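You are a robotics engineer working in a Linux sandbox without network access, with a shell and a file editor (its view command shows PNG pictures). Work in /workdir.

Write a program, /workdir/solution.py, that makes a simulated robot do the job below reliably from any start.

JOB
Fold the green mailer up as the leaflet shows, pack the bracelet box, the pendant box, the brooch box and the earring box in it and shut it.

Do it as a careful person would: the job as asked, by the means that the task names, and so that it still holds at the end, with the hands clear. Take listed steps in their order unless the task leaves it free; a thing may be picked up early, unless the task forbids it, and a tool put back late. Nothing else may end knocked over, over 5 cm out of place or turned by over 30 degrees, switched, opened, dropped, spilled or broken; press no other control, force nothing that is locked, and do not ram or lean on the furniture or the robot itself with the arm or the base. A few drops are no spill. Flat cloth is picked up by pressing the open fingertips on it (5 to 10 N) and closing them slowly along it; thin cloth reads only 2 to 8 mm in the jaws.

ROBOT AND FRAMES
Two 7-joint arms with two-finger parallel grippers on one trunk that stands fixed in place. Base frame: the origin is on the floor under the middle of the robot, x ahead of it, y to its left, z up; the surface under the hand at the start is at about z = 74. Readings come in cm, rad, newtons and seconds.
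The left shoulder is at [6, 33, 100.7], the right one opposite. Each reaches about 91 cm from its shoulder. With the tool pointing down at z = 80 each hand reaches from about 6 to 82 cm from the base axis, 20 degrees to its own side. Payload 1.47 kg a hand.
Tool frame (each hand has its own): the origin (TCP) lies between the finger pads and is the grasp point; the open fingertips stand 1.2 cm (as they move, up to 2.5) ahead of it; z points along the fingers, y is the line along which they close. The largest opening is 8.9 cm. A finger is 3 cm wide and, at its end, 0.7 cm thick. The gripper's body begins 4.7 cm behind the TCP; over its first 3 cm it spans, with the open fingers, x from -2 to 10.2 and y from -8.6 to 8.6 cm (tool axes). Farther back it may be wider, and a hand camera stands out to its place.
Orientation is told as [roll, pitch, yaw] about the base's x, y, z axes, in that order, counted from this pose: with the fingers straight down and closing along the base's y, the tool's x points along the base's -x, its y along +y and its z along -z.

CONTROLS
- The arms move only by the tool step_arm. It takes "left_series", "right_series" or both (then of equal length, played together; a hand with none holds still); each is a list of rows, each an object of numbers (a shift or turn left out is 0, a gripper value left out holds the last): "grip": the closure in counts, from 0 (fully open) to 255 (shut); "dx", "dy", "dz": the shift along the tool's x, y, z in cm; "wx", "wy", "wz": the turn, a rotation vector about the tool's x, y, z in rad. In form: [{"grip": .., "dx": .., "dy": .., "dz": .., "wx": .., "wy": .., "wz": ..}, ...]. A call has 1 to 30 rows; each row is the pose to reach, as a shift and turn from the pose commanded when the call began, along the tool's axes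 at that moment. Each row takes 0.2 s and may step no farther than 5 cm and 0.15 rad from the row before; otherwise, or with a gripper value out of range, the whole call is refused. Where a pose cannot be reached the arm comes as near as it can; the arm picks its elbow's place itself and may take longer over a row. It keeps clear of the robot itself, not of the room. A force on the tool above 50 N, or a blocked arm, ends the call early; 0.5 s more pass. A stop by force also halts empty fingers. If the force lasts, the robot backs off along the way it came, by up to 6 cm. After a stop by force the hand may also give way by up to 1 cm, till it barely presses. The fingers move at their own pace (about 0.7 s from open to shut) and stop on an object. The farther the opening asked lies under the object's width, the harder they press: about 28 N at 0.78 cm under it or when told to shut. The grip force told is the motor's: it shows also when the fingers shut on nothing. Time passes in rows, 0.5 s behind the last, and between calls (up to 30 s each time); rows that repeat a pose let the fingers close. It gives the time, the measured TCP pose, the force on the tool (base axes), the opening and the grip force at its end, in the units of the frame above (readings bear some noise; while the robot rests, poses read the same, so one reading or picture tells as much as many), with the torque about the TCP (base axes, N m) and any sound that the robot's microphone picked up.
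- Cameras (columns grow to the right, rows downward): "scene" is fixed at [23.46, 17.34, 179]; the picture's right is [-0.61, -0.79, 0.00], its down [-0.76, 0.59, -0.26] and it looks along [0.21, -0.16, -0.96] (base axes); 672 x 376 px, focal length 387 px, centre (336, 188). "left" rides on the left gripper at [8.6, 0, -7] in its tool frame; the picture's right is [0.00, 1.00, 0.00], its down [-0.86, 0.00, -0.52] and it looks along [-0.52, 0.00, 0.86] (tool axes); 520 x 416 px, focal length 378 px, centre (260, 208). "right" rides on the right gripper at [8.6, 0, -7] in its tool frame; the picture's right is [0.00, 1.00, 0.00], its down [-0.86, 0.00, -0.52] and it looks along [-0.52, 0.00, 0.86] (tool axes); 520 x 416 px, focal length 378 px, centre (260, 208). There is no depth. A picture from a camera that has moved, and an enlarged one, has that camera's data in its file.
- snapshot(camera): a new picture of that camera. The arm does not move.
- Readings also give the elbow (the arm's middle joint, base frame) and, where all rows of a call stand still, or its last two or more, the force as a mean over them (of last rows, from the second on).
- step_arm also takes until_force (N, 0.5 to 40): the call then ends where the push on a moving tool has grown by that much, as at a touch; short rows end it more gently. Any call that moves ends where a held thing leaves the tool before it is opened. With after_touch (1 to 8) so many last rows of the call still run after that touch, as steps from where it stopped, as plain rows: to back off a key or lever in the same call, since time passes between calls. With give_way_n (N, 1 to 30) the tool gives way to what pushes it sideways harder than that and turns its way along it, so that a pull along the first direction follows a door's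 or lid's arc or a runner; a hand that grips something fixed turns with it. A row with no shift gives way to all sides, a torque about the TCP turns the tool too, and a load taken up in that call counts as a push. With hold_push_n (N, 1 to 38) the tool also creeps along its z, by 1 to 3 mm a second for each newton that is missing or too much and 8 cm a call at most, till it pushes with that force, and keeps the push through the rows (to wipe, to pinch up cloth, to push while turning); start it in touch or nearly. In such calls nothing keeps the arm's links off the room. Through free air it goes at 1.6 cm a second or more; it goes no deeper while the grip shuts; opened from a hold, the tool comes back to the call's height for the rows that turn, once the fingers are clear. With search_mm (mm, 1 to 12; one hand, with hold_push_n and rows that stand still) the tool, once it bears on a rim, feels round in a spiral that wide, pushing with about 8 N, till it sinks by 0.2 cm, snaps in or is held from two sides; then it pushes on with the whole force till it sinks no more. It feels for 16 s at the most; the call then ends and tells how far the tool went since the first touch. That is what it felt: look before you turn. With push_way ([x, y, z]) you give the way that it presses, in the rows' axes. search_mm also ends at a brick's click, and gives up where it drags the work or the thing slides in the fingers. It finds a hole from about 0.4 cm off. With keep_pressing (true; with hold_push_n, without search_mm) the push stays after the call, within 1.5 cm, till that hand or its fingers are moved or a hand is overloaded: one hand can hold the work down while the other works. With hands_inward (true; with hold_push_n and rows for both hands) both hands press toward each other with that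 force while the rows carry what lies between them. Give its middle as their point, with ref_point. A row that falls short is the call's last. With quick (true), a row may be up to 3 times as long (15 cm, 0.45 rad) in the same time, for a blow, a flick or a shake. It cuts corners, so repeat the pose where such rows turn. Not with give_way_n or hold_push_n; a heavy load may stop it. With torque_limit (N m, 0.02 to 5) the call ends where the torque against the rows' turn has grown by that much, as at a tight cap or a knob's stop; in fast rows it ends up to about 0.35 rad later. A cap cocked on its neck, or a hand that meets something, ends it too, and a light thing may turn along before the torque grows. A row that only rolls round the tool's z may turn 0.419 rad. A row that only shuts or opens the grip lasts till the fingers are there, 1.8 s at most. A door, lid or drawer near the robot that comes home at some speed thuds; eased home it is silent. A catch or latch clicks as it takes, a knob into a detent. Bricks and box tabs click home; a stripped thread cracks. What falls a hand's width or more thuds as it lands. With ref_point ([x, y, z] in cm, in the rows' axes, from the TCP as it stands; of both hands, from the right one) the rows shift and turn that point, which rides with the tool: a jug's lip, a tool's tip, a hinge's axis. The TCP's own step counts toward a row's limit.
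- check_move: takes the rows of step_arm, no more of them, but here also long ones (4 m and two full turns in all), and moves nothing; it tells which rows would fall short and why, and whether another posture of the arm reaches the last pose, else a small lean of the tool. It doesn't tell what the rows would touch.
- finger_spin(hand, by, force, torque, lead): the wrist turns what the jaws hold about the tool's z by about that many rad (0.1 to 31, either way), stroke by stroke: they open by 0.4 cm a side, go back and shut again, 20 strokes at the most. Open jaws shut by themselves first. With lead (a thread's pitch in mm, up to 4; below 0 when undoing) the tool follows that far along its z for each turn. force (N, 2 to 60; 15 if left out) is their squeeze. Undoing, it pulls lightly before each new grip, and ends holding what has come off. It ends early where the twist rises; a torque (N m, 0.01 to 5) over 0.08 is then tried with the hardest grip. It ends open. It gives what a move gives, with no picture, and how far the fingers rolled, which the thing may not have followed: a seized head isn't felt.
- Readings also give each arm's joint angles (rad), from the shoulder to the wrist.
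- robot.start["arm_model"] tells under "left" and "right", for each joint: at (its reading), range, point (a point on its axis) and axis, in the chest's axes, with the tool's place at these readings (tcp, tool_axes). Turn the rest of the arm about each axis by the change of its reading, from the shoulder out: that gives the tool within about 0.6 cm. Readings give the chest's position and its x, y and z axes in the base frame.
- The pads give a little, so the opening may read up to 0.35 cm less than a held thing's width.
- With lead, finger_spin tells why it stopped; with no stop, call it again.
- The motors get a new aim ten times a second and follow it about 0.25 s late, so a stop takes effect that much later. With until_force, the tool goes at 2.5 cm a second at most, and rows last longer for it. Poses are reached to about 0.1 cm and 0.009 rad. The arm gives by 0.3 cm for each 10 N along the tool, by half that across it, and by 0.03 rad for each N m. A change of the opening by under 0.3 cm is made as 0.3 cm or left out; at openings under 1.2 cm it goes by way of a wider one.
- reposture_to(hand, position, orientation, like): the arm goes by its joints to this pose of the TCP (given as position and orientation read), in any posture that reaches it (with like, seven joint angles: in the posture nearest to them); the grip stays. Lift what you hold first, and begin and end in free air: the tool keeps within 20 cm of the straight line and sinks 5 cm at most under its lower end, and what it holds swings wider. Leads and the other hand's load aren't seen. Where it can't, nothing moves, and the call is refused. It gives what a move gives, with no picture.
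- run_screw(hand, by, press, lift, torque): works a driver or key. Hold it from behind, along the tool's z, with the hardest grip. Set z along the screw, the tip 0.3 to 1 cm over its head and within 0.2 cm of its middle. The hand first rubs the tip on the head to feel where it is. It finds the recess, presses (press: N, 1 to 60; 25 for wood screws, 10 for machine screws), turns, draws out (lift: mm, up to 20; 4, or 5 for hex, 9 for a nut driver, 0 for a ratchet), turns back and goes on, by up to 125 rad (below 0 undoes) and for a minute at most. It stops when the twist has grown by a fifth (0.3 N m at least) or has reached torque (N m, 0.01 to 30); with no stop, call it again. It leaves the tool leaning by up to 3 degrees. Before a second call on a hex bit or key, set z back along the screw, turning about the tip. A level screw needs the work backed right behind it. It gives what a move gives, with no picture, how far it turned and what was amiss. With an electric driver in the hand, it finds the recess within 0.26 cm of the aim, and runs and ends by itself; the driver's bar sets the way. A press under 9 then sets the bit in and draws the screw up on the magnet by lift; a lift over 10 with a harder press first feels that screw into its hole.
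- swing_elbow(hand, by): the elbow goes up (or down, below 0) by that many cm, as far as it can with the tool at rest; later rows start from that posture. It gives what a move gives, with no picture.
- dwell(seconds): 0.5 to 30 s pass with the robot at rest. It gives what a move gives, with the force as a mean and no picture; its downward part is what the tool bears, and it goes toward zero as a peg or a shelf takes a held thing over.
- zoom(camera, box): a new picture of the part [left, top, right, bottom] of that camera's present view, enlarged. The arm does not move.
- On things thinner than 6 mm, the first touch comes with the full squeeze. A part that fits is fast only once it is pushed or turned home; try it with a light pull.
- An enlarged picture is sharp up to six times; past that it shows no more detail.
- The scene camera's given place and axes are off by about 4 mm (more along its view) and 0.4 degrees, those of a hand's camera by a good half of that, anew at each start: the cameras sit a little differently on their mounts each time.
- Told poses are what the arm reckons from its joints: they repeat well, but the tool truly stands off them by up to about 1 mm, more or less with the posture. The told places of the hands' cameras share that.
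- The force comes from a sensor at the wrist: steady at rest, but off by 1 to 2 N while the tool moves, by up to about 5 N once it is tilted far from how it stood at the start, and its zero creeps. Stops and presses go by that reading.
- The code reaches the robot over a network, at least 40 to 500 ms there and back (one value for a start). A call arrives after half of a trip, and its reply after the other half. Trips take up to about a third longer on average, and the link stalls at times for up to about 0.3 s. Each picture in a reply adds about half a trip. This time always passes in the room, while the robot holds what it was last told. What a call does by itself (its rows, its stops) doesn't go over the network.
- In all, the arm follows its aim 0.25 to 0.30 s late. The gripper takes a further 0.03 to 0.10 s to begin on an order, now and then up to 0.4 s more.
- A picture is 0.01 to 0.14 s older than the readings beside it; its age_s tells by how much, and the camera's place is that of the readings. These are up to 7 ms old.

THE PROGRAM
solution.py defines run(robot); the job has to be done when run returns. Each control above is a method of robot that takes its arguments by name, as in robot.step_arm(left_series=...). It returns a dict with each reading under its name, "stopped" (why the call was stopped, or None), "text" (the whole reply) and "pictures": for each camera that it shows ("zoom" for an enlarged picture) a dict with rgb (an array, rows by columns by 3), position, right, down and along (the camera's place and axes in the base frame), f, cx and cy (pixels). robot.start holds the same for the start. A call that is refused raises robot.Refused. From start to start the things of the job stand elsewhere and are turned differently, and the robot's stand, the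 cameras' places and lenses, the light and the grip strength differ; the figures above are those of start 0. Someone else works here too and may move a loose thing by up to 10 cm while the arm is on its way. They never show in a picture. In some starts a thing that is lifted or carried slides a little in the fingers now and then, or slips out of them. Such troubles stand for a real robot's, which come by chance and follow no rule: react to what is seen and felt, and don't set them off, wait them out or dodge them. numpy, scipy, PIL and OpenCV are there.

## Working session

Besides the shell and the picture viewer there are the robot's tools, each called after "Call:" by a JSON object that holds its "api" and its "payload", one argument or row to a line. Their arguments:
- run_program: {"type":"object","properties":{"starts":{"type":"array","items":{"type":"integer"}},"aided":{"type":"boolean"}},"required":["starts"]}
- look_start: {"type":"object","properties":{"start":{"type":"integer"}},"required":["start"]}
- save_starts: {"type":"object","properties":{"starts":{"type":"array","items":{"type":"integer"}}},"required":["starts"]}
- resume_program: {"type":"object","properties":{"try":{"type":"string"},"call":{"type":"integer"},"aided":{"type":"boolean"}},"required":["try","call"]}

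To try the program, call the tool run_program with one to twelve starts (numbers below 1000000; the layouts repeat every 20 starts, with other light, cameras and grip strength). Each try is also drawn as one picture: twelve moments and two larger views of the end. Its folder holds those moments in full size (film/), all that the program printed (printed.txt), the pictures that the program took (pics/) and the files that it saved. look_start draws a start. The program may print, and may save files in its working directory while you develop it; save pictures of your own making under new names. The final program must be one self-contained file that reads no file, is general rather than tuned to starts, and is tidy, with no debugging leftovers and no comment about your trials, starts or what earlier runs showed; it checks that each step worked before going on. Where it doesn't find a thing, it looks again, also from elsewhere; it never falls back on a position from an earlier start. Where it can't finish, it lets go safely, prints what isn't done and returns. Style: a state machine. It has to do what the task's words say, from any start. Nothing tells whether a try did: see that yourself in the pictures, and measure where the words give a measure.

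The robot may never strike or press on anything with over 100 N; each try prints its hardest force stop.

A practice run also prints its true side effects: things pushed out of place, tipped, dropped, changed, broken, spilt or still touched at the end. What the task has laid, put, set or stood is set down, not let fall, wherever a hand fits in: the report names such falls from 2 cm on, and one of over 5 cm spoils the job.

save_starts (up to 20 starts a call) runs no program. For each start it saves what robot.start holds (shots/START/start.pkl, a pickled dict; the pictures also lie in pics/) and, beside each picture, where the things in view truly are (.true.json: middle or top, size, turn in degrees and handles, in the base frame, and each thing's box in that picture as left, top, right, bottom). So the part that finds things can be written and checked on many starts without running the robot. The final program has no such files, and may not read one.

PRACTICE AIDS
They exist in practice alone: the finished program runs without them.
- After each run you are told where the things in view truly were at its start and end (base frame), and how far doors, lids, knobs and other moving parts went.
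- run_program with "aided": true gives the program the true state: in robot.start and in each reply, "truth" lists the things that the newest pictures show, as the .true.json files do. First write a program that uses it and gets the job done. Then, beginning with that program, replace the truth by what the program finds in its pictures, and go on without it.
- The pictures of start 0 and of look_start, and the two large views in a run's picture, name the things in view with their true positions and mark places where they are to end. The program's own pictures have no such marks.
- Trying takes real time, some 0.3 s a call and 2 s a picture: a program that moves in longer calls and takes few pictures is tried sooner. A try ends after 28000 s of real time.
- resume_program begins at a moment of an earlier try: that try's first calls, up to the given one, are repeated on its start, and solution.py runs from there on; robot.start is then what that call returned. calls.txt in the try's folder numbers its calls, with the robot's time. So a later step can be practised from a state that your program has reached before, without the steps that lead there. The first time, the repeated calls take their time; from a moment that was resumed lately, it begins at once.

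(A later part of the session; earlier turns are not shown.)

```bash
cd /workdir && cat src/p1_geometry.py
```

```text
import collections
import contextlib
import copy
import enum
import itertools
import math
import re

import cv2
import numpy as np
from scipy import ndimage
from scipy.optimize import least_squares
from scipy.spatial.transform import Rotation

# ----------------------------------------------------------------------------- geometry

HANDS = ("left", "right")
SIDE = {"left": 1, "right": -1}
HAND = {1: "left", -1: "right"}
TOOL_DOWN = np.diag([-1.0, 1.0, -1.0])
UP = np.array([0.0, 0.0, 1.0])
TABLE = 74.0


def vec(*values):
    return np.array(values, float)


def unit(v):
    return v / np.linalg.norm(v)


def sin(degrees):
    return math.sin(math.radians(degrees))


def cos(degrees):
    return math.cos(math.radians(degrees))


def wrap(degrees, period=360.0):
    return (degrees + period / 2) % period - period / 2


def turn_about(axis, radians):
    x, y, z = axis
    k = np.array([[0, -z, y], [z, 0, -x], [-y, x, 0]])
    return np.eye(3) + math.sin(radians) * k + (1 - math.cos(radians)) * k @ k


def rot_x(degrees):
    return turn_about((1, 0, 0), math.radians(degrees))


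def rot_y(degrees):
    return turn_about((0, 1, 0), math.radians(degrees))


def rot_z(degrees):
    return turn_about((0, 0, 1), math.radians(degrees))


def rotvec(matrix):
    return cv2.Rodrigues(np.ascontiguousarray(matrix))[0].ravel()


def from_rotvec(vector):
    return cv2.Rodrigues(np.asarray(vector, float))[0]


class Pose:
    """A place of the TCP, the tool's axes, and the grip in counts."""

    def __init__(self, p, axes, grip):
        self.p, self.axes, self.grip = np.asarray(p, float), axes, grip

    def moved(self, shift):
        return Pose(self.p + shift, self.axes, self.grip)

    def with_grip(self, grip):
        return Pose(self.p, self.axes, grip)

    def point(self, local):
        return self.p + self.axes @ local

    def towards(self, other, part):
        turn = from_rotvec(rotvec(self.axes.T @ other.axes) * part)
        return Pose(self.p + (other.p - self.p) * part, self.axes @ turn, other.grip)

    def upright(self):
        """The tool's axes after the least turn that points it straight down."""
        axis = np.cross(self.axes[:, 2], -UP)
        length = np.linalg.norm(axis)
        return self.axes if length < 1e-6 else turn_about(axis / length, math.atan2(length, -self.axes[2, 2])) @ self.axes

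    def gap(self, other):
        return np.linalg.norm(other.p - self.p), np.linalg.norm(rotvec(self.axes.T @ other.axes))


def in_steps(path, step, turn):
    """A path of poses with further ones put in between."""
    poses = [path[0]]
    for a, b in zip(path, path[1:]):
        count = max(1, math.ceil(max(np.array(a.gap(b)) / (step, turn))))
        poses += [a.towards(b, (k + 1) / count) for k in range(count)]
    return poses


# ----------------------------------------------------------------------------- the gripper

OPEN, SHUT = 0, 255
LINK, LINK_OPEN, LINK_SWING = 5.5, math.radians(40.15), 0.85


def link_angle(grip):
    return LINK_OPEN - LINK_SWING * grip / SHUT


def opening(grip):
    return max(0.0, 2 * (0.9 + LINK * math.sin(link_angle(grip))))


def grip_for(width):
    angle = math.asin((min(max(width, 0.0), 8.89) / 2 - 0.9) / LINK)
    return min(SHUT, max(OPEN, (LINK_OPEN - angle) / LINK_SWING * SHUT))


def tip_ahead(grip):
    return LINK * math.cos(link_angle(grip)) - 3.0


def pad_edge(grip, finger):
    """The end of one pad in the tool frame; finger 0 is the middle between the two."""
    return vec(0, finger * opening(grip) / 2, tip_ahead(grip))


def bar(a, b, half_x, half_across):
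    """A box from a to b, both (y, z) in the tool frame."""
    a, b = vec(0, *a), vec(0, *b)
    along = unit(b - a)
    axes = np.column_stack([vec(1, 0, 0), np.cross(along, vec(1, 0, 0)), along])
    return (a + b) / 2, axes, vec(half_x, half_across, np.linalg.norm(b - a) / 2)


class HandShape:
    """The gripper, its camera and the arm's last link as boxes in the tool frame."""

    _made = {}

    @classmethod
    def at(cls, grip):
        key = int(round(grip / 5))
        if key not in cls._made:
            cls._made[key] = cls(key * 5)
        return cls._made[key]

    def __init__(self, grip):
        pad, tip, swing = opening(grip) / 2, tip_ahead(grip), link_angle(grip) + 0.454
        knee = 3.5 + 4.9 * math.sin(swing), -9.1 + 4.9 * math.cos(swing)
        fingers, rest = [], []
        for s in (1, -1):
            fingers += [bar((s * (pad + 0.35), tip - 4), (s * (pad + 0.35), tip), 1.6, 0.35),
                        bar((s * (pad + 1.0), tip - 4.6), (s * (pad + 1.0), tip - 0.8), 0.8, 0.3)]
            rest += [bar((s * (pad + 0.7), tip - 4.2), (s * (pad + 2.9), tip - 6.4), 1.5, 0.65),
                     bar((s * 2.0, -7.6), (s * (pad + 1.3), tip - 4.3), 1.5, 0.7),
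                     bar((s * (pad + 2.6), tip - 6.1), (s * knee[0], knee[1]), 0.8, 0.7),
                     bar((s * 3.5, -9.1), (s * (knee[0] + 0.3), knee[1] + 0.2), 0.8, 0.8)]
        rest += [bar((0, -7.5), (0, -4.7), 2.4, 5.0), bar((0, -11), (0, -7.5), 3.1, 5.0),
                 (vec(-4.4, 0, -9.7), np.eye(3), vec(1.2, 1.6, 1.9)),
                 (vec(9.4, 0, -8.3), rot_y(-31), vec(1.6, 1.6, 1.6)),
                 (vec(6.0, 0, -11.3), rot_y(-31), vec(3.5, 0.7, 0.7))]
        for angle in (0, 45):
            rest += [(vec(0, 0, -13.5), rot_z(angle), vec(3.4, 3.4, 2.5)),
                     (vec(0, 0, -22.5), rot_z(angle), vec(3.5, 3.5, 6.5))]
        boxes = fingers + rest
        self.fingers = len(fingers)
        self.centres, self.axes, self.halves = (np.array(part) for part in zip(*boxes))
        signs = np.array(list(itertools.product((-1, 1), repeat=3)))
        self.corners = np.array([centre + signs * half @ axes.T for centre, axes, half in boxes])
        self.outline = []
        for centre, axes, half in boxes:
            ticks = [np.linspace(-h, h, int(h / 1.1) + 2) for h in half]
            grid = np.stack(np.meshgrid(*ticks), -1).reshape(-1, 3)
            self.outline.append(centre + grid[(np.abs(grid) > half - 1e-6).any(1)] @ axes.T)
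        self.finger_points = np.vstack(self.outline[:self.fingers])
        self.body_points = np.vstack(self.outline[self.fingers:])
        self.points = np.vstack(self.outline)

    def distances(self, local):
        """How far each point lies from each box (rows: boxes)."""
        over = np.abs((local[None] - self.centres[:, None]) @ self.axes) - self.halves[:, None]
        return np.linalg.norm(np.maximum(over, 0), axis=2) + np.minimum(over.max(2), 0)


def hand_gap(pose, points, fingers=True):
    """The least distance between a hand and some points."""
    shape = HandShape.at(pose.grip)
    local = (points - pose.p) @ pose.axes
    local = local[(np.abs(local[:, 1]) < 13) & (local[:, 0] > -9) & (local[:, 0] < 16) & (local[:, 2] < 7)]
    if not len(local):
        return 4.0
    return min(4.0, shape.distances(local)[0 if fingers else shape.fingers:].min())


def hand_points(pose, fingers=True):
    shape = HandShape.at(pose.grip)
    return pose.p + (shape.points if fingers else shape.body_points) @ pose.axes.T


# ----------------------------------------------------------------------------- the arms

class ArmModel:
    """Kinematics of one arm, from the joint axes that the robot tells."""

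    def __init__(self, side, told, chest, chest_axes):
        turn = np.array(chest_axes, float).T
        self.side, self.home = side, np.array(told["at"])
        self.low, self.high = np.array(told["range"]).T
        self.points = np.array(told["point"]) @ turn.T + chest
        self.axes = np.array([unit(turn @ a) for a in told["axis"]])
        self.tcp = turn @ told["tcp"] + chest
        self.tool = Rotation.from_matrix(turn @ np.array(told["tool_axes"]).T).as_matrix()
        self.skews = np.array([[[0, -z, y], [z, 0, -x], [-y, x, 0]] for x, y, z in self.axes])
        self.squares = self.skews @ self.skews

    def forward(self, joints):
        """The TCP, the tool's axes, and each joint's point and axis."""
        change = (joints - self.home)[:, None, None]
        turns = np.eye(3) + np.sin(change) * self.skews + (1 - np.cos(change)) * self.squares
        turn, shift = np.eye(3), np.zeros(3)
        points, axes = np.empty((7, 3)), np.empty((7, 3))
        for i in range(7):
            points[i], axes[i] = turn @ self.points[i] + shift, turn @ self.axes[i]
            turn = turn @ turns[i]
            shift = points[i] - turn @ self.points[i]
        return turn @ self.tcp + shift, turn @ self.tool, points, axes

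    def seeds(self, pose, joints):
        """Postures to start a search from: the arm swung toward the pose, the wrist rolled either way."""
        joints = joints.copy()
        there, here = pose.point(vec(0, 0, -25)) - self.points[1], self.forward(joints)[0] - self.points[1]
        joints[0] += (math.atan2(there[1], there[0]) - math.atan2(here[1], here[0])) * self.axes[0, 2]
        _, tool, _, axes = self.forward(joints)
        turn = tool.T @ pose.axes
        roll = joints[6] + math.atan2(turn[1, 0] - turn[0, 1], turn[0, 0] + turn[1, 1]) * (axes[6] @ tool[:, 2])
        rolls = [r for r in roll + 2 * math.pi * np.arange(-1, 2) if abs(r) < 3.9]
        return [np.append(joints[:6], np.clip(r, self.low[6] + 0.1, self.high[6] - 0.1)) for r in rolls]

    def solve(self, pose, joints, rounds=25):
        """The joint angles near the given ones that reach a pose, or None."""
        joints = np.array(joints, float)
        for _ in range(rounds):
            tcp, tool, points, axes = self.forward(joints)
            miss = np.concatenate([(pose.p - tcp) / 25, rotvec(pose.axes @ tool.T)])
            if np.abs(miss).max() < 2e-3:
                return joints
            jacobian = np.vstack([np.cross(axes, tcp - points).T / 25, axes.T])
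            stuck = (joints <= self.low + 0.061) | (joints >= self.high - 0.061)
            jacobian[:, stuck & (np.sign(jacobian.T @ miss) == np.sign(joints - (self.low + self.high) / 2))] = 0
            step = jacobian.T @ np.linalg.solve(jacobian @ jacobian.T + 1e-3 * np.eye(6), miss)
            joints = np.clip(joints + step * min(1.0, 0.5 / np.abs(step).max(initial=1e-9)),
                             self.low + 0.06, self.high - 0.06)
        return None

    def swivels(self, pose, joints, steps=7):
        """The postures that reach the same pose with the elbow swung to either side."""
        found = [joints]
        for way in (1, -1):
            now, last = joints, None
            for _ in range(steps):
                tcp, _, points, axes = self.forward(now)
                idle = np.linalg.svd(np.vstack([np.cross(axes, tcp - points).T / 25, axes.T]))[2][-1]
                last = idle * (way if last is None else np.sign(idle @ last))
                now = self.solve(pose, np.clip(now + 0.4 * last, self.low, self.high))
                if now is None:
                    break
                found.append(now)
        return found

    def follow(self, poses, joints):
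        """The joint angles along poses, as the robot would pick them; or None."""
        found = []
        for pose in poses:
            joints = self.solve(pose, joints)
            if joints is None:
                return None
            found.append(joints)
        return np.array(found)

    def balls(self, joints):
        """Centres of spheres (see BALL_RADII) that cover the arm from its foot on, then the hand."""
        tcp, tool, points, axes = self.forward(joints)
        _, shoulder, upper, elbow, _, wrist, _ = points
        _, shoulder_out, down, elbow_out, back, wrist_out, _ = axes * self.side
        return np.vstack([
            shoulder - UP * 22, shoulder - UP * 11, shoulder, shoulder - shoulder_out * 7.5, (shoulder + upper) / 2 - shoulder_out * 3,
            upper + down * 4, elbow - elbow_out * 2, elbow + elbow_out * 3.5, elbow + elbow_out * 8, wrist + back * 29 + elbow_out * 6.5,
            wrist + back * 26, wrist + back * 18, wrist + back * 12 + wrist_out * 3, wrist + back * 6 + wrist_out * 6,
            wrist - wrist_out * 2.5, wrist + wrist_out * 4.5, tcp - tool[:, 2] * 25, tcp - tool[:, 2] * 17,
            tcp + HAND_BALLS @ tool.T])


HAND_BALLS = np.array([(9.4, 0, -8.5), (5, 0, -11), (0, 0, -10), (0, 5.5, -6.5), (0, -5.5, -6.5)])
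BALL_RADII = vec(6.5, 6.5, 6.5, 5, 6.5, 5.5, 5, 5, 4.3, 4.5, 5, 5, 4, 3.5, 4.5, 4.8, 5, 4.2, 3.5, 2.5, 5, 3, 3)
AT_SHOULDER, AT_ELBOW, FROM_WRIST, ARM_BALLS = slice(0, 5), slice(5, 10), slice(14, None), 18


# ----------------------------------------------------------------------------- the mailer

CARD = 0.3
WALL_X, WALL_Y, WALL_H = 5.65, 9.83, 5.9
LID, LID_HINGE = 10.96, 6.04


def mirrored(half):
    return half + [(x, -y) for x, y in reversed(half)]


def blank_panels():
    """Each panel's parent, a point of its crease, the crease's axis and its outline when flat."""
    notch = [(-10.49 - 1.08 * (1 - cos(a)), 1.08 * sin(a)) for a in (15, 45, 70, 90)]
    ear = [(5.95, 9.49), (5.95, 14.2), (6.4, 14.72), (9.7, 14.72), (11.1, 12.2), (11.3, 9.49)]
    wing = [(11.8, 8.72), (11.95, 9.6), (12.3, 10.3), (12.95, 11.2), (14.0, 12.2), (16.45, 13.72),
            (20.05, 13.72), (21.95, 8.72)]
    tuck = [(22.5, 8.24)] + [(25.57 + 2.3 * sin(a), 5.94 + 2.3 * cos(a)) for a in (0, 22, 45, 68, 90)]
    panels = {
        "base": (None, (WALL_X, 0), (0, 1), mirrored([(-WALL_X, WALL_Y), (WALL_X, WALL_Y)])),
        "front": ("base", (-WALL_X, 0), (0, 1), mirrored(notch + [(-11.57, 9.55), (-WALL_X, 9.55)])),
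        "back": ("base", (WALL_X, 0), (0, -1), mirrored([(WALL_X, 9.55), (11.54, 9.55)])),
        "lid": ("back", (11.54, 0), (0, -1), mirrored([(11.54, 8.77), (22.5, 8.77)])),
        "tuck": ("lid", (22.5, 0), (0, -1), mirrored(tuck)),
    }
    for s in (1, -1):
        for name, parent, crease, outline in (
                ("front ear", "front", 9.49, [(-x, y) for x, y in ear]),
                ("back ear", "back", 9.49, ear),
                ("wing", "lid", 8.72, wing),
                ("outer", "base", WALL_Y, [(-5.8, WALL_Y), (-5.8, 15.73), (5.8, 15.73), (5.8, WALL_Y)]),
                ("top", ("outer", s), 15.73, [(-5.35, 15.73), (-5.35, 16.4), (5.35, 16.4), (5.35, 15.73)]),
                ("inner", ("top", s), 16.4, [(-5.33, 16.4), (-5.07, 22.1), (5.07, 22.1), (5.33, 16.4)])):
            panels[name, s] = (parent, (0, s * crease), (s, 0), [(x, s * y) for x, y in outline])
    return panels


PANELS = blank_panels()
EARS = [(ear, side) for side in (1, -1) for ear in ("front ear", "back ear")]


def panel_grid(outline, pitch=0.9):
    """Points all over a flat panel, its rim included."""
    rim = np.array(outline, float)
    points = [a + (b - a) * t for a, b in zip(rim, np.roll(rim, -1, 0))
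              for t in np.arange(0, 1, pitch / max(np.linalg.norm(b - a), pitch))]
    contour = rim.astype(np.float32)
    points += [(x, y) for x in np.arange(rim[:, 0].min(), rim[:, 0].max(), 1.3 * pitch)
               for y in np.arange(rim[:, 1].min(), rim[:, 1].max(), 1.3 * pitch)
               if cv2.pointPolygonTest(contour, (x, y), True) > 0.3]
    return np.column_stack([np.array(points), np.zeros(len(points))])


PANEL_GRIDS = {name: panel_grid(panel[3]) for name, panel in PANELS.items()}


class Thing:
    """Something that lies level, with a frame of its own."""

    def __init__(self, name, origin, yaw, folds):
        self.name, self.origin, self.yaw, self.axes, self.folds = name, vec(*origin), yaw, rot_z(yaw), folds

    def placed(self, x, y, yaw, folds=()):
        other = copy.copy(self)
        Thing.__init__(other, self.name, (x, y, self.origin[2]), yaw, {**self.folds, **dict(folds)})
        return other

    def shifted(self, x, y):
        return self.placed(*self.world((x, y, 0))[:2], self.yaw)

    def towards(self, other, part):
        x, y, _ = self.origin + (other.origin - self.origin) * part
        return self.placed(x, y, self.yaw + (other.yaw - self.yaw) * part)

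    def world(self, local):
        return self.origin + np.asarray(local, float) @ self.axes.T

    def local(self, world):
        return (np.asarray(world, float) - self.origin) @ self.axes

    def block(self, size, height):
        """The top and the sides of a block that stands on the origin."""
        low, high = (self.world([(*size / 2 * corner, z) for corner in ((1, 1), (-1, 1), (-1, -1), (1, -1))]) for z in (0, height))
        return [(rim, np.zeros(3)) for rim in (high, *[np.array([low[i - 1], low[i], high[i], high[i - 1]]) for i in range(4)])]

    def pose(self, place, turn, grip, feature=None):
        """The hand, turned from straight down, with a point of it (its tip) at a place in this frame."""
        axes = self.axes @ turn @ TOOL_DOWN
        return Pose(self.world(place) - axes @ (pad_edge(grip, 0) if feature is None else feature), axes, grip)


class Mailer(Thing):
    """Where the mailer lies and how far each crease is folded (degrees).

    Its own frame: x from the base's middle toward the lid, y to the left, z up from the table.
    """

    height = CARD

    def __init__(self, x, y, yaw):
        super().__init__("mailer", (x, y, TABLE), yaw, dict.fromkeys(PANELS, 0.0))

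    def folded(self, folds):
        return self.placed(*self.origin[:2], self.yaw, folds)

    def placing(self, name):
        """Turn and shift that take a panel's flat coordinates (z from mid-card) to the mailer's frame."""
        parent, point, axis, _ = PANELS[name]
        turn, shift = self.placing(parent) if parent else (np.eye(3), UP * CARD / 2)
        own, point = turn_about((*axis, 0), math.radians(self.folds[name])), vec(*point, 0)
        return turn @ own, shift + turn @ (point - own @ point)

    def on(self, name, flat):
        turn, shift = self.placing(name)
        return np.asarray(flat, float) @ turn.T + shift

    def points(self, without=()):
        return self.world(np.vstack([self.on(n, PANEL_GRIDS[n]) for n in PANELS if n not in without]))

    def sheets(self):
        """The rim of each panel, with half its thickness as a vector."""
        sheets = []
        for name, (_, _, _, outline) in PANELS.items():
            turn, shift = self.placing(name)
            rim = self.world(np.array(outline) @ turn[:, :2].T + shift)
            sheets.append((rim, self.axes @ turn[:, 2] * CARD / 2))
        return sheets


BOX_SIZES = {"bracelet box": (11.0, 4.0), "pendant box": (6.2, 4.4), "brooch box": (5.2, 4.2), "earring box": (4.4, 4.4)}


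class Box(Thing):
    """A jewellery box; its origin is the middle of its underside and its x runs along its length."""

    height = 1.7

    def __init__(self, name, origin=(0, 0, TABLE), yaw=0.0):
        super().__init__(name, origin, yaw, {})
        self.size = vec(*BOX_SIZES[name])

    def sheets(self):
        return self.block(self.size, self.height)
```

```bash
cd /workdir && cat src/p2_rig.py src/p5_lid.py
```

```text
# ----------------------------------------------------------------------------- moving the robot

class Trouble(Exception):
    """A step could not be done."""


Course = collections.namedtuple("Course", "mark start balls work")
CRUISE, GIVE = 27.0, 0.03
OWN_WIDTH = {"left": 48.5, "right": 64.0}  # how far out the arms go without need


class Rig:
    """The two arms: keeps track of what they were told and turns paths of poses into calls."""

    def __init__(self, robot):
        self.robot, self.reply = robot, robot.start
        chest = np.array(self.reply["chest position"])
        self.arms = {h: ArmModel(SIDE[h], self.reply["arm_model"][h], chest, self.reply["chest axes"]) for h in HANDS}
        self.aims, self.planned, self.rest, self.moved_last = {}, {}, {}, None
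        self.room_width = {"left": OWN_WIDTH["left"], "right": math.inf}
        self.rest_place = {h: vec(42, 29 * SIDE[h], TABLE + CRUISE + 2) for h in HANDS}
        for hand, arm in self.arms.items():
            self.sync(hand, grip_for(self.width(hand)))
            pose = Pose(self.rest_place[hand], rot_z(-90 * SIDE[hand]) @ TOOL_DOWN, OPEN)
            self.rest[hand] = arm.solve(pose, vec(0, -0.4, 0, 2.2, 0, 1.3, 1.6))

    def width(self, hand):
        return self.reply[hand + "_gripper_width"]

    def force(self, hand):
        return np.array(self.reply[hand + "_ft_force"])

    def torque(self, hand):
        return np.array(self.reply[hand + "_torque"])

    def joints(self, hand):
        return np.array(self.reply[hand + "_joint angles"])

    def pose(self, hand):
        axes = Rotation.from_euler("xyz", self.reply[hand + "_orientation"]).as_matrix() @ TOOL_DOWN
        return Pose(self.reply[hand + "_position"], axes, grip_for(self.width(hand)))

    def sync(self, hand, grip=None):
        """Takes the measured pose for the commanded one."""
        self.aims[hand] = self.pose(hand).with_grip(self.aims[hand].grip if grip is None else grip)

    def call(self, name, **arguments):
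        self.reply = getattr(self.robot, name)(**arguments)
        return self.reply

    def picture(self, camera):
        return self.robot.snapshot(camera=camera)["pictures"][camera]

    def heard(self, sound):
        return sound in self.reply["text"]

    def rows(self, paths, step, turn):
        """The paths cut into equally many poses, no farther apart than a step."""
        now, rows = {h: self.aims[h] for h in paths}, {h: [] for h in paths}
        for i in range(max(map(len, paths.values()))):
            goals = {h: path[min(i, len(path) - 1)] for h, path in paths.items()}
            gaps = np.array([now[h].gap(goal) for h, goal in goals.items()])
            count = max(1, math.ceil((gaps / (step, turn)).max() - 1e-6))
            for h, goal in goals.items():
                rows[h] += [now[h].towards(goal, (k + 1) / count) for k in range(count)]
            now = goals
        return rows

    def series(self, hand, poses):
        start, series = self.aims[hand], []
        for pose in poses:
            values = [*(pose.p - start.p) @ start.axes, *rotvec(start.axes.T @ pose.axes), pose.grip]
            series.append({k: round(float(v), 5) for k, v in zip(("dx", "dy", "dz", "wx", "wy", "wz", "grip"), values)})
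        return series

    def move(self, paths, step=4.0, turn=0.13, **options):
        """Plays paths (lists of poses, by hand) together. True if it ended at a touch that was asked for."""
        rows, self.moved_last = self.rows(paths, step, turn), next(iter(paths))
        for hand, poses in rows.items():
            postures = self.arms[hand].follow(poses, self.joints(hand))
            if postures is not None and not self.within_room(hand, postures, 0.0):
                raise Trouble("an arm would come too near the wall")
        while any(rows.values()):
            count = min(30, int(2.8 / turn), *map(len, rows.values()))
            self.call("step_arm", **{h + "_series": self.series(h, r[:count]) for h, r in rows.items()}, **options)
            stop, short = self.reply["stopped"], "out of reach" in self.reply["text"]
            if stop and "left the tool" in stop:
                count = min(count, int(re.search(r"row (\d+)", stop).group(1)))
            for hand, poses in rows.items():
                self.aims[hand] = poses[count - 1]
                free = np.linalg.norm(self.force(hand)) < 3.5
                if stop or short or free and self.aims[hand].gap(self.pose(hand))[0] > 0.25:
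                    self.sync(hand)
                elif "hold_push_n" in options:
                    self.sync(hand)
                    self.aims[hand] = self.aims[hand].moved(-GIVE * self.force(hand))
            if short:
                raise Trouble("an arm fell short of its way")
            rows = {h: r[count:] for h, r in rows.items()}
            if stop and "left the tool" in stop:
                rows = self.rows(rows, step, turn)
            elif stop and "until_force" in options and "limit" not in stop:
                return True
            elif stop:
                raise Trouble(stop.split(";")[0])
        return False

    def go(self, hand, *poses, **options):
        return self.move({hand: list(poses)}, **options)

    def shift(self, hand, by, **options):
        return self.go(hand, self.aims[hand].moved(by), **options)

    def grip(self, hand, grip):
        self.go(hand, self.aims[hand].with_grip(grip))

    def push(self, hand, force, way, poses=None, rows=8, **options):
        """Presses along a way with a steady force, standing still or following poses."""
        way = [float(v) for v in way @ self.aims[hand].axes]
        return self.move({hand: poses or [self.aims[hand]] * rows}, hold_push_n=force, push_way=way, **options)

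    def reposture(self, hand, joints):
        tcp, tool, _, _ = self.arms[hand].forward(joints)
        angles = Rotation.from_matrix(tool @ TOOL_DOWN).as_euler("xyz")
        for _ in range(2):
            stop = self.call("reposture_to", hand=hand, position=tcp.tolist(), orientation=angles.tolist(), like=joints.tolist())["stopped"]
            self.sync(hand)
            if not stop:
                return
            if "left the tool" not in stop:
                break
        raise Trouble(stop.split(";")[0])

    def above(self, pose):
        return Pose((*pose.p[:2], max(TABLE + CRUISE, pose.p[2])), pose.axes, pose.grip)

    def within_room(self, hand, postures, margin):
        """Whether some postures keep an arm off the side wall, or at least bring it no nearer."""
        balls = np.array([self.arms[hand].balls(joints) for joints in (self.joints(hand), *postures)])
        out = (balls[..., 1] * SIDE[hand] + BALL_RADII).max(1)
        return out.max() < max(self.room_width[hand] - margin, out[0] + 0.2)

    def can_go(self, hand, pose, then_rest=False):
        postures = self.arms[hand].follow(in_steps([self.aims[hand], pose], 4, 0.2), self.joints(hand))
        if postures is not None and then_rest:
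            postures = [*postures, *np.linspace(postures[-1], self.rest[hand], 9)]
        return postures is not None and self.within_room(hand, postures, 0.8)

    def rooms(self, hand, balls):
        """Marks for how clear an arm keeps of the side wall, of its own shoulder, of the table and of the trunk."""
        out, elbow = (balls[..., 1] * SIDE[hand] + BALL_RADII).max(), balls[:, AT_ELBOW]
        return (self.room_width[hand] - 0.8 - out, 0.8 + (OWN_WIDTH[hand] - 1.6 - out) / 12,
                (np.linalg.norm(balls[:, FROM_WRIST, None] - balls[:, None, AT_SHOULDER], axis=3).min() - 11) / 4,
                (balls[:, AT_ELBOW.start:ARM_BALLS, 2].min() - TABLE - 6) / 4, (balls[..., 0].min() + 14) / 4,
                (np.maximum(elbow[..., 0], elbow[..., 1] * SIDE[hand]).min() - 17) / 4)

    def courses(self, hand, path):
        """The ways in which an arm can go from rest along a path, each with a mark (1 is good, under 0 is bad)."""
        arm, found, top = self.arms[hand], [], self.above(path[0])
        down, work = in_steps([top, path[0]], 7, 0.25), in_steps(path, 7, 0.25)
        for seed in arm.seeds(top, self.rest[hand]):
            first = arm.solve(top, seed)
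            for joints in [] if first is None else arm.swivels(top, first):
                on = arm.follow(down + work[1:], joints)
                if on is None:
                    continue
                lead = np.linspace(self.rest[hand], joints, 7)
                balls = np.array([arm.balls(j) for j in (*lead, *on)])
                swerve = np.array([arm.forward(j)[0] for j in lead]) - np.linspace(self.rest_place[hand], top.p, 7)
                mark = min(1.0, *self.rooms(hand, balls), (np.minimum(on - arm.low, arm.high - on).min() - 0.06) / 0.2,
                           (1.0 - np.abs(np.diff(on, axis=0)).max()) / 0.5,
                           (17 - np.linalg.norm(swerve, axis=1).max()) / 5, (swerve[:, 2].min() + 4) / 2)
                found.append(Course(mark - 0.03 * np.linalg.norm((joints - self.rest[hand])[:6]), joints, balls, len(work)))
        return found

    def plan(self, paths):
        """The best courses for one path, or for two of which the second is gone while the first is under way."""
        options = [self.courses(hand, path) for hand, path in paths.items()]
        for hand in set(HANDS) - set(paths):
            options.insert(0, [Course(1.0, None, self.arms[hand].balls(self.joints(hand))[None], 1)])
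        best = -math.inf, None
        for courses in itertools.product(*options):
            mark = min(course.mark for course in courses) + 0.1 * sum(course.mark for course in courses)
            if mark > best[0]:
                first, second = courses
                gaps = np.linalg.norm(first.balls[-first.work:, None, :, None] - second.balls[:, None], axis=4)
                gaps[..., ARM_BALLS:, ARM_BALLS:] = np.inf
                mark = min(mark, ((gaps - BALL_RADII[:, None] - BALL_RADII).min() + 1) / 4)
            if mark > best[0]:
                best = mark, courses[-len(paths):]
        return best

    def choose(self, options, paths_of, least=-0.3):
        """Picks the option whose paths suit the arms best; come() then takes the postures planned for them."""
        best = least, None, None
        for option in options:
            paths = paths_of(option)
            mark, courses = self.plan(paths)
            if mark > best[0]:
                best = mark, option, dict(zip(paths, courses))
            if mark > 0.8:
                break
        if best[2] is None:
            raise Trouble("the arms cannot reach the work")
        self.planned = best[2]
        return best[1]

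    def come(self, hand, pose, gap=3.0):
        """From rest to a little over a pose."""
        if hand in self.planned:
            self.reposture(hand, self.planned.pop(hand).start)
        self.go(hand, self.above(pose), *[pose.moved(UP * (gap + h)) for h in (4.5, 2.5, 1, 0)])

    def retire(self, hand):
        """Straight up, then to rest with open fingers. Where the elbow would swing out too far, it is drawn in bit by bit."""
        self.sync(hand)
        arm, top = self.arms[hand], self.above(self.aims[hand])
        if not self.can_go(hand, top, then_rest=True):  # the wrist's roll is eased off its limit on the way
            top = Pose(top.p, arm.forward(self.joints(hand) * (1, 1, 1, 1, 1, 1, 0.75))[1], top.grip)
        for pose in in_steps([self.aims[hand], top], 3, 0.3)[1:] + [top] * 3:
            if self.can_go(hand, top, then_rest=True):
                self.go(hand, top, top.with_grip(OPEN))
                break
            joints = arm.solve(pose, self.joints(hand))
            postures = [] if joints is None else [j for j in arm.swivels(pose, joints, 1) if self.within_room(hand, [j], 0.8)]
            if postures:
                self.reposture(hand, min(postures, key=lambda j: np.linalg.norm((j - self.rest[hand])[:6])))
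        else:
            self.grip(hand, OPEN)
        self.reposture(hand, self.rest[hand])

    def withdraw(self, hand):
        """Lets go of the mailer and backs away to rest, from wherever the hand is."""
        self.sync(hand)
        if self.aims[hand].grip == SHUT and self.width(hand) > 0.12:
            self.grip(hand, grip_for(self.width(hand) + 2))
        pose = self.aims[hand]
        if pose.p[2] < TABLE + CRUISE - 3:
            backs = (pose.moved(pose.axes[:, 2] * -length) for length in (7, 5, 3, 1))
            self.go(hand, next((back for back in backs if self.can_go(hand, back)), pose), step=1.5)
        if np.abs(self.joints(hand) - self.rest[hand]).max() > 0.1 or self.width(hand) < 8.5:
            self.retire(hand)

    # The lid stands upright on the back wall; its wings are pushed round like the ears.

    def on_front_corner(self, side, z=3.2, width=0.0):
        return self.mailer.pose((-2.7 + (3.2 - z) * 0.27, side * 9.5, z), tilted(-15), grip_for(width))

    def clamp_tray(self, side):
        rig, hand = self.rig, HAND[side]
        self.come_first(hand, self.on_front_corner(side, 7, 3.2), 1)
        rig.go(hand, *[self.on_front_corner(side, z, width) for z, width in ((7, 3.2), (3.2, 3.2), (3.2, 2))], step=1.5)
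        self.pinch(hand, "the side wall", 0.6, 1.4)
        rig.shift(hand, UP * -0.2)

    def free_tray(self, side):
        rig, hand = self.rig, HAND[side]
        rig.grip(hand, grip_for(3.0))
        rig.go(hand, self.on_front_corner(side, 8, 3.0), step=1.5)
        rig.retire(hand)

    def wing_path(self, side):
        outward = self.mailer.axes[:, 1] * side
        places = [(9.6, 12.6), (7.3, 12.6), (5.5, 12.6), (4.0, 12.2), (2.9, 11.4), (2.2, 10.3), (2.1, 9.0), (2.2, 7.8),
                  (2.5, 6.6), (3.0, 5.4), (3.8, 4.6), (4.6, 4.6)]
        path = [self.mailer.pose((x, side * y, 12.0), rot_z(side * np.interp(y, (6, 11), (20, 0))) @ tilted(0, 70 * side, 180), SHUT)
                for x, y in places]
        return [path[0].moved(outward * 3)] + path

    def fold_wing(self, side):
        rig, hand, path = self.rig, HAND[side], self.wing_path(side)
        rig.choose([0], lambda _: {HAND[-side]: [self.on_front_corner(-side)], hand: path[::3]})
        self.clamp_tray(-side)
        rig.come(hand, path[0])
        rig.go(hand, *path, step=1.2)
        rig.go(hand, path[9], path[7], path[6].moved(self.mailer.axes[:, 1] * side * 7), step=2)
        rig.retire(hand)
        self.free_tray(-side)

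    # The tuck flap is broken in between the fingers, then held doubled over while the lid swings down.

    def at_tuck(self, side, lid, tuck, along, lean, width, finger=0, outward=0, y=4.5, roll=1):
        """The hand's tip (0), rear pad (1) or front pad (-1) on the tuck flap, or on the lid where along is below 0."""
        corner = vec(WALL_X - LID * sin(lid), y * side, LID_HINGE + LID * cos(lid))
        angle, grip = lid + (tuck if along > 0 else 0), grip_for(width)
        place = corner + along * vec(-sin(angle), 0, cos(angle)) + abs(finger) * CARD / 2 * vec(cos(angle), 0, sin(angle))
        return self.mailer.pose(place, tilted(-lean, outward * side, 90 * side * roll), grip, pad_edge(grip, -finger * side * roll))

    def break_tuck(self, side):
        rig, hand = self.rig, HAND[side]
        path = [self.at_tuck(side, -t / 8, t, 2.6, t * 7 / 8, 0, 0, 65, 5.2, -1) for t in span(0, 118, 7)]
        first = path[0].with_grip(grip_for(5))
        rig.choose([0], lambda _: {HAND[-side]: [self.on_front_corner(-side)], hand: path[::4]})
        self.clamp_tray(-side)
        rig.come(hand, first.moved(first.axes[:, 2] * -6), 1)
        rig.go(hand, first, first.with_grip(grip_for(2)), step=1.5)
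        self.pinch(hand, "the tuck flap")
        rig.go(hand, *path[1:])
        rig.go(hand, *path[:8:-1])
        rig.grip(hand, grip_for(3))
        rig.shift(hand, rig.aims[hand].axes[:, 2] * -11)
        rig.retire(hand)
        self.free_tray(-side)

    def doubling_path(self, side):
        return [self.at_tuck(side, 0, tuck, along, -15, width, -1) for tuck, along, width in
                ((45, 4.3, 5.5), (55, 4.2, 5.5), (65, 4.1, 5.5), (75, 4.0, 5.5), (85, 3.9, 5.5), (97, 3.7, 5.2),
                 (110, 3.5, 4.5), (122, 3.5, 3.9), (132, 3.5, 3.0), (134, 3.5, 2.75))]

    def shutting_path(self, side):
        path = [self.at_tuck(side, a, 134, -2.9, a - 15, 2.75, 1) for a in span(0, 68, 5)]
        path += [self.at_tuck(side, 68, 0, -2.9, lean, w, 1) for lean, w in ((40, 3.0), (27, 3.7), (15, 4.7), (8, 6))]
        return path + [self.on_lid(side, a) for a in span(72, 88, 4)]

    def on_lid(self, side, angle):
        return self.at_tuck(side, angle, 0, -2.9, 8, 6, 1)

    def swing_lid(self, side):
        """Brings the lid down with its flaps inside the tray."""
        rig, hand = self.rig, HAND[side]
        doubling, shutting = self.doubling_path(side), self.shutting_path(side)
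        rig.choose([0], lambda _: {HAND[-side]: [self.on_front_corner(-side)], hand: doubling[::3]})
        self.clamp_tray(-side)
        rig.come(hand, doubling[0])
        rig.go(hand, *doubling, step=1.0)
        self.free_tray(-side)
        for k in range(0, len(shutting), 2):
            rig.go(hand, *shutting[k:k + 2], step=1.0)
            if np.linalg.norm(rig.force(hand)) > 22:
                rig.go(hand, *shutting[k::-1])
                raise Trouble("the lid jams")

    def come_onto_lid(self, side):
        """Takes a lid that stands ajar the rest of its way down."""
        path = [self.on_lid(side, a) for a in span(min(self.mailer.folds["lid"], 84) - 4, 88, 4)]
        self.rig.choose([0], lambda _: {HAND[side]: path[::3]})
        self.come_first(HAND[side], path[0], 2)
        self.rig.go(HAND[side], *path, step=0.8)

    def press_lid(self, side):
        """Presses the lid home; the finger's height tells whether it is."""
        hand = HAND[side]
        self.rig.push(hand, 10, -UP)
        height = self.local(hand, pad_edge(self.rig.pose(hand).grip, -side))[2]
        self.let_up(hand)
        if height > LID_HINGE + 0.35:
            raise Trouble("the lid does not go all the way down")
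```

```bash
cd /workdir && cat src/p3_sight.py
```

```text
# ----------------------------------------------------------------------------- seeing

# Colours are told as log(red / green), log(blue / green) and log(green), each less that of the table's wood.
# Each entry is a colour and how far a pixel may lie from it.
COLOURS = {
    "wood": ((0.0, 0.0, -0.15), (0.07, 0.085, 0.65)),
    "bracelet box": ((-0.12, 0.30, -1.65), (0.22, 0.26, 0.9)),
    "pendant box": ((-0.08, 0.15, -0.1), (0.09, 0.09, 0.8)),
    "brooch box": ((0.26, 0.88, -1.2), (0.25, 0.42, 1.0)),
    "earring box": ((0.28, 0.37, -0.5), (0.18, 0.2, 0.9)),
}
LENS_PRIOR = {"scene": np.repeat((0.4, 0.007), 3), "left": np.repeat((0.2, 0.0035), 3), "right": np.repeat((0.2, 0.0035), 3)}
PIXEL_WEIGHT = 0.2


class Camera:
    """What is learnt about one camera: its error of place and aim, and how it shows wood."""

    def __init__(self, name):
        self.name, self.error, self.wood = name, np.zeros(6), None

    def wood_in(self, colours):
        guess, reach = (vec(0.15, -0.3), 0.13) if self.wood is None else (self.wood[:2], 0.05)
        for _ in range(3):
            wood = colours[(np.abs(colours[..., :2] - guess) < reach).all(2) & (colours[..., 2] > 4.2)]
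            if len(wood) < 3000:
                return vec(*guess, 5.0) if self.wood is None else self.wood
            guess, reach = np.median(wood[:, :2], 0), 0.06
        self.wood = vec(*guess, np.median(wood[:, 2]))
        return self.wood


class View:
    """One picture, with the means to tell where a point falls in it."""

    def __init__(self, camera, picture, rig):
        self.camera, self.place = camera, np.array(picture["position"], float)
        self.axes = np.column_stack([picture[k] for k in ("right", "down", "along")])
        self.f, self.centre = float(picture["f"]), vec(picture["cx"], picture["cy"]) - 0.5
        light = np.log(cv2.GaussianBlur(np.asarray(picture["rgb"], np.float32), (0, 0), 0.7) + 6)
        colours = np.dstack([light[..., 0] - light[..., 1], light[..., 2] - light[..., 1], light[..., 1]])
        self.colours = (colours - camera.wood_in(colours)).astype(np.float32)
        self.shares, self.levels = {}, {}
        self.clear = 1 - cv2.dilate(self.robot_mask(rig), np.ones((7, 7))).astype(np.float32)

    def robot_mask(self, rig):
        mask = np.zeros(self.colours.shape[:2], np.uint8)
        for hand, arm in rig.arms.items():
            pose = rig.pose(hand)
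            for corners in pose.p + HandShape.at(pose.grip).corners @ pose.axes.T:
                if ((corners - self.place) @ self.axes[:, 2]).min() > 2:
                    cv2.fillConvexPoly(mask, cv2.convexHull(self.project(corners).astype(np.int32)), 1)
            for centre, radius in zip(arm.balls(rig.joints(hand))[:ARM_BALLS], BALL_RADII):
                depth = (centre - self.place) @ self.axes[:, 2]
                if depth > 2 * radius:
                    cv2.circle(mask, tuple(map(int, self.project(centre))), int(self.f * radius / depth), 1, -1)
        return mask

    def share(self, name):
        """For each pixel, from 0 to 1, how much it looks like a thing."""
        if name not in self.shares:
            if name == "mailer":
                share = (-self.colours[..., 0] - 0.45 * np.maximum(self.colours[..., 1], 0) - 0.04) / 0.36
            else:
                colour, reach = COLOURS[name]
                share = 1.75 - 1.25 * np.linalg.norm((self.colours - colour) / reach, axis=2)
            self.shares[name] = np.clip(share, 0, 1).astype(np.float32)
        return self.shares[name]

    def eye(self):
        return self.place + self.axes @ self.camera.error[:3]

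    def project(self, points):
        local = (points - self.eye()) @ self.axes @ from_rotvec(self.camera.error[3:])
        return np.clip(self.centre + self.f * local[..., :2] / np.maximum(local[..., 2:], 0.1), -9000, 9000)

    def at(self, image, points):
        """The values of an image at a grid of points of the room; 0 outside of it."""
        return cv2.remap(image, self.project(points).astype(np.float32), None, cv2.INTER_LINEAR)

    def sample(self, name, points):
        """How much a grid of points looks like a thing; 0 where it is not in sight."""
        return self.at(self.share(name) * self.clear, points)

    def shrunk(self, image, shrink):
        size = (self.clear.shape[1] // shrink, self.clear.shape[0] // shrink)
        return cv2.GaussianBlur(cv2.resize(image, size, interpolation=cv2.INTER_AREA), (0, 0), 1.0)

    def level(self, name, shrink):
        """What is seen of a thing, and each pixel's weight: little where something else may hide it."""
        if (name, shrink) not in self.levels:
            other = (np.max([self.share(n) for n in (name, "wood", "mailer")], axis=0) < 0.2).astype(np.uint8)
            other = cv2.dilate(cv2.morphologyEx(other, cv2.MORPH_OPEN, np.ones((7, 7))), np.ones((5, 5)))
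            trust = self.clear * (1 - 0.7 * other.astype(np.float32))
            self.levels[name, shrink] = self.shrunk(self.share(name), shrink), self.shrunk(trust, shrink)
        return self.levels[name, shrink]

    def drawn(self, sheets, shrink):
        """A thing's outline as this view would show it."""
        canvas, eye = np.zeros(2 * (np.array(self.clear.shape) // shrink), np.uint8), self.eye()
        scale = vec(*canvas.shape[::-1]) / self.clear.shape[::-1]
        for rim, half in sheets:
            pixels = (self.project(rim + half * np.sign((eye - rim[0]) @ half)) + 0.5) * scale - 0.5
            cv2.fillPoly(canvas, [np.round(pixels * 16).astype(np.int32)], 255, cv2.LINE_AA, 4)
        return self.shrunk(canvas.astype(np.float32) / 255, shrink)

    def misfit(self, name, sheets, shrink):
        """A thing as it would look, less what is seen. An even swelling of the outline does not count."""
        seen, trust = self.level(name, shrink)
        drawn = sure = self.drawn(sheets, shrink)
        if name in BOX_SIZES:  # only its top is sure to show in its colour
            sure = self.drawn(sheets[:1], shrink)
            drawn = np.clip(seen, sure, drawn)
        misfit, rim = ((drawn - seen) * trust).ravel(), (sure * (1 - sure) * trust).ravel()
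        return misfit - rim * np.clip(rim @ misfit / (rim @ rim + 1e-3), -1.5, 1.5)


def misfit_of(thing, views, shrink=4):
    sheets = thing.sheets()
    return sum(float(np.square(view.misfit(thing.name, sheets, shrink)).sum()) for view in views)


def likeness(thing, views):
    """From 0 to 1: how much shows in the thing's colour of a box's top, or of the mailer around what it may hold."""
    filled, whole = 0.0, 3.0
    for view in views:
        seen, trust = view.level(thing.name, 2)
        drawn = view.drawn(thing.sheets()[:1 if thing.name in BOX_SIZES else None], 2)
        if thing.name not in BOX_SIZES:
            trust = trust * (1 - view.drawn(thing.block(vec(10, 12), 3.7), 2))
        filled, whole = filled + float((np.minimum(drawn, seen) * trust).sum()), whole + float((drawn * trust).sum())
    return filled / whole


def fit(thing, views, creases=(), cameras=(), shrinks=(4, 2, 1)):
    """Fits a thing's place, the angles of some creases and the errors of some cameras to the views."""
    own = 3 + len(creases)
    first = np.concatenate([(*thing.origin[:2], thing.yaw), [thing.folds[c] for c in creases], np.zeros(6 * len(cameras))])
    values = np.concatenate([first[:own], *[camera.error for camera in cameras]])
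    spread = np.concatenate([(5, 5, 20), [25] * len(creases), *[LENS_PRIOR[camera.name] for camera in cameras]])
    steps = np.concatenate([(0.06, 0.06, 0.25 if thing.folds else 1.2), [1.0] * len(creases),
                            *[np.repeat((0.06, 0.0015), 3)] * len(cameras)])

    def made(values):
        for k, camera in enumerate(cameras):
            camera.error = values[own + 6 * k:own + 6 * k + 6]
        return thing.placed(*values[:3], zip(creases, values[3:own]))

    def misfit(view, values, sheets):
        made(values)
        return view.misfit(thing.name, sheets, shrink) * PIXEL_WEIGHT

    for shrink in shrinks:
        nudges = np.diag(steps * shrink)
        for _ in range(8):
            normal, slope, sheets = np.diag(spread ** -2.0), (values - first) / spread ** 2, made(values).sheets()
            nudged = {(k, way): made(values + way * nudges[k]).sheets() for k in range(own) for way in (1, -1)}
            for view in views:
                used = list(range(own))
                if view.camera in cameras:
                    used += list(own + 6 * cameras.index(view.camera) + np.arange(6))
                change = np.array([sum(misfit(view, values + way * nudges[k], nudged.get((k, way), sheets))
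                                       * float(way / 2 / nudges[k, k]) for way in (1, -1)) for k in used])
                normal[np.ix_(used, used)] += change @ change.T
                slope[used] += change @ misfit(view, values, sheets)
            move = -np.linalg.solve(normal, slope)
            values = values + move
            if np.abs(move / steps).max() < 0.3 * shrink:
                break
    return made(values)


def search_creases(mailer, views, groups):
    """Folds each group of creases all the way round and keeps the angle that looks best; in doubt, the one it had."""
    for group in groups:
        was = mailer.folds[group[0]]
        others = [mailer.folded(dict.fromkeys(group, angle)) for angle in range(-48 if group[0] in EARS else 0, 103, 6)]
        mailer = min([mailer, *others], key=lambda other: misfit_of(other, views) + abs(other.folds[group[0]] - was) / 30)
    return mailer


def search_place(thing, views):
    """Walks a thing in ever smaller steps toward where it looks best."""
    least = misfit_of(thing, views, 8)
    for step in (6, 3, 1.5):
        while True:
            others = [thing.placed(*(vec(*thing.origin[:2], thing.yaw) + way * (step, step, 3 * step)))
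                      for way in np.vstack([np.eye(3), -np.eye(3)])]
            misfits = [misfit_of(other, views, 8) for other in others]
            if min(misfits) >= least:
                break
            least, thing = min(misfits), others[int(np.argmin(misfits))]
    return thing


class TableMap:
    """The table from above, in cells of half a centimetre."""

    PITCH, CORNER, SHAPE = 0.5, vec(10, -65), (170, 250)

    def __init__(self):
        self.cells = self.CORNER + self.PITCH * np.stack(np.indices(self.SHAPE), -1)
        self.bare = self.free = np.ones(self.SHAPE, bool)

    def level(self, height):
        return np.dstack([self.cells, np.full(self.SHAPE, height)])

    def seen(self, name, views, height):
        return np.max([view.sample(name, self.level(height)) for view in views], axis=0)

    def note(self, views, things):
        """Marks as free where a view shows bare wood or a thing of the job, unless most views show something else."""
        sheets, points = [sheet for thing in things for sheet in thing.sheets()], self.level(TABLE + 1.2)
        other, seen = np.zeros(self.SHAPE), np.zeros(self.SHAPE)
        for view in views:
            sure = view.clear * (cv2.dilate(view.drawn(sheets, 1), np.ones((5, 5))) < 0.05)
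            other, seen = other + view.at(sure * (1 - view.share("wood")), points), seen + view.at(sure, points)
        wood = ndimage.binary_opening(self.seen("wood", views, TABLE) > 0.5)
        self.bare = ndimage.binary_closing(wood | self.under(things, 1.5))
        self.free = self.bare & ~ndimage.binary_opening(other > 0.55 * np.maximum(seen, 1), np.ones((1, 2)))

    def tall(self):
        """The cells that may hold something tall: wide patches that are not bare, away from the front edge."""
        wide = self.room(self.room(~self.bare) < 5) <= 5
        return wide & (self.cells[..., 0] > self.free_stretch(14)[0] + 12)

    def under(self, things, margin):
        """The cells under some things and within a margin of them."""
        return self.room(~self.cover([rim for thing in things for rim, _ in thing.sheets()])) <= margin

    def room(self, cells):
        """How far each of some cells lies from the nearest other one."""
        return ndimage.distance_transform_edt(cells) * self.PITCH

    def at(self, cells, points):
        index = np.clip(np.round((points[:, :2] - self.CORNER) / self.PITCH).astype(int), 0, np.array(self.SHAPE) - 1)
        return cells[tuple(index.T)]

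    def free_stretch(self, half_width):
        """From which x to which the table is free straight ahead of the robot."""
        rows, _ = ndimage.label(self.bare[:, np.abs(self.cells[0, :, 1]) <= half_width].mean(1) > 0.93)
        xs = self.cells[rows == 1 + np.bincount(rows, minlength=2)[1:].argmax(), 0, 0]
        if not len(xs):
            raise Trouble("there is no free room on the table")
        return xs[0], xs[-1]

    def left_edge(self):
        """How far the table reaches to the left, where a wall stands."""
        return self.cells[0, self.bare.sum(0) * self.PITCH > 30, 1].max(initial=0.0)

    def cover(self, rims, corner=None, shape=None):
        """The cells under some polygons."""
        cells = np.zeros(shape or self.SHAPE, np.uint8)
        for rim in rims:
            pixels = (np.asarray(rim)[:, :2] - (self.CORNER if corner is None else corner)) / self.PITCH
            cv2.fillPoly(cells, [np.round(pixels[:, ::-1] * 16).astype(np.int32)], 1, cv2.LINE_8, 4)
        return cells > 0

    def find(self, thing, views, yaws):
        """A flat thing where its outline is best filled with its colour and lined with the ground; or None."""
        height = thing.origin[2] + thing.height
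        own, wood, card = (self.seen(name, views, height) for name in (thing.name, "wood", "mailer"))
        evidence, best = own - np.maximum(wood, card - own), (0.45, None)
        for yaw in yaws:
            rims = [sheet[0] for sheet in thing.placed(0, 0, yaw).sheets()]
            reach = int(np.abs(np.vstack(rims)[:, :2]).max() / self.PITCH) + 6
            inside = self.cover(rims, -self.PITCH * vec(reach, reach), (2 * reach + 1,) * 2)
            core, ring = ndimage.binary_erosion(inside), ndimage.binary_dilation(inside, iterations=3) & ~inside
            marks = np.minimum(*[cv2.filter2D(evidence * sign, -1, (part / part.sum()).astype(np.float32),
                                              borderType=cv2.BORDER_CONSTANT) for sign, part in ((1, core), (-1, ring))])
            marks *= self.bare
            if marks.max() > best[0]:
                best = marks.max(), thing.placed(*self.cells[np.unravel_index(marks.argmax(), self.SHAPE)], yaw)
        return best[1]


class Sight:
    """Finds the things of the job in the cameras' pictures."""

    # Places (x, y) and rolls of the left hand from which it looks about; the right hand's are their mirror images.
    OUTLOOKS = ((50, 24, 180), (44, 24, 0), (56, 32, 0), (42, 38, 180), (54, 14, 0))

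    def __init__(self, rig):
        self.rig, self.table = rig, TableMap()
        self.cameras = {name: Camera(name) for name in LENS_PRIOR}
        self.latest, self.latest_reply = {}, None

    def views(self, *names):
        """The cameras' views; a picture is only taken anew once the robot has moved."""
        if self.latest_reply is not self.rig.reply:
            self.latest, self.latest_reply = {}, self.rig.reply
        for name in sorted(set(names or self.cameras) - set(self.latest)):
            self.latest[name] = View(self.cameras[name], self.rig.picture(name), self.rig)
        return [self.latest[name] for name in names or self.cameras]

    def views_from(self, outlook, hands=HANDS):
        views, (x, y, roll) = [], outlook
        for hand in hands:
            courses = self.rig.courses(hand, [Pose((x, y * SIDE[hand], TABLE + 34), rot_z(roll) @ TOOL_DOWN, OPEN)])
            if courses and max(course.mark for course in courses) > -0.3:
                self.rig.reposture(hand, max(courses, key=lambda course: course.mark).start)
                views += self.views(hand)
                self.rig.reposture(hand, self.rig.rest[hand])
        return views

    def survey(self, outlooks):
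        """Finds the flat mailer, learns the cameras' errors from it and maps the free table."""
        self.table = TableMap()
        for camera in self.cameras.values():
            camera.error = np.zeros(6)
        views = sum(map(self.views_from, self.OUTLOOKS[:outlooks]), []) + self.views()
        blank = self.table.find(Mailer(0, 0, 0), views, range(-180, 180, 6))
        if blank is None:
            raise Trouble("the flat mailer is not to be seen")
        blank = fit(fit(blank, views, shrinks=(4, 2)), views, cameras=list(self.cameras.values()), shrinks=(2, 1))
        if likeness(blank, views) < 0.92:
            raise Trouble("the pictures do not agree on where the mailer lies")
        boxes = {name: self.box_in(name, views) for name in BOX_SIZES}
        self.table.note(views, [blank, *filter(None, boxes.values())])
        return blank, boxes

    def box_in(self, name, views):
        box = self.table.find(Box(name), views, range(0, 180, 10))
        return box and fit(box, [view for view in views if likeness(box, [view]) > 0.4], shrinks=(2, 1))

    def find_box(self, name):
        """Looks for a box from where the hands are, then from elsewhere."""
        views = self.views()
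        box = self.box_in(name, views)
        for outlook in self.OUTLOOKS:
            if box is None:
                views += self.views_from(outlook)
                box = self.box_in(name, views)
        if box is None:
            raise Trouble(f"the {name} is not to be seen")
        return box

    def find_mailer(self, guess, groups, from_above=False):
        """The mailer, with the angles of some groups of creases measured anew."""
        views = self.views_from((guess.origin[0] - 3, -guess.origin[1], 0), ["right"]) if from_above else []
        views, creases = views + self.views(), list(dict.fromkeys(itertools.chain(*groups)))
        for outlook in (None, *self.OUTLOOKS[:2]):
            views += self.views_from(outlook) if outlook else []
            fits = [fit(search_creases(start, views, groups), views, creases) for start in {guess, search_place(guess, views)}]
            mailer = min(fits, key=lambda other: misfit_of(other, views))
            if likeness(mailer, views) > 0.84:
                return mailer
        raise Trouble("the mailer does not look as it should")

    def confirm(self, mailer, busy):
        """Makes sure, while one hand is busy, that the mailer still lies where it was seen."""
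        found = fit(mailer, self.views("scene", HAND[-SIDE[busy]]), shrinks=(8, 4))
        if np.linalg.norm(found.origin - mailer.origin) > 0.7 or abs(found.yaw - mailer.yaw) > 2.5:
            raise Trouble("the mailer has moved")

    def in_tray(self, name, mailer):
        """Whether a box shows inside the tray."""
        grid = np.stack(np.meshgrid(np.arange(-5.25, 5.5, 0.5), np.arange(-8.25, 8.5, 0.5), [2.8]), -1)[:, :, 0]
        return max(view.sample(name, mailer.world(grid)).sum() for view in self.views()) / 4 > 0.4 * math.prod(BOX_SIZES[name])
```

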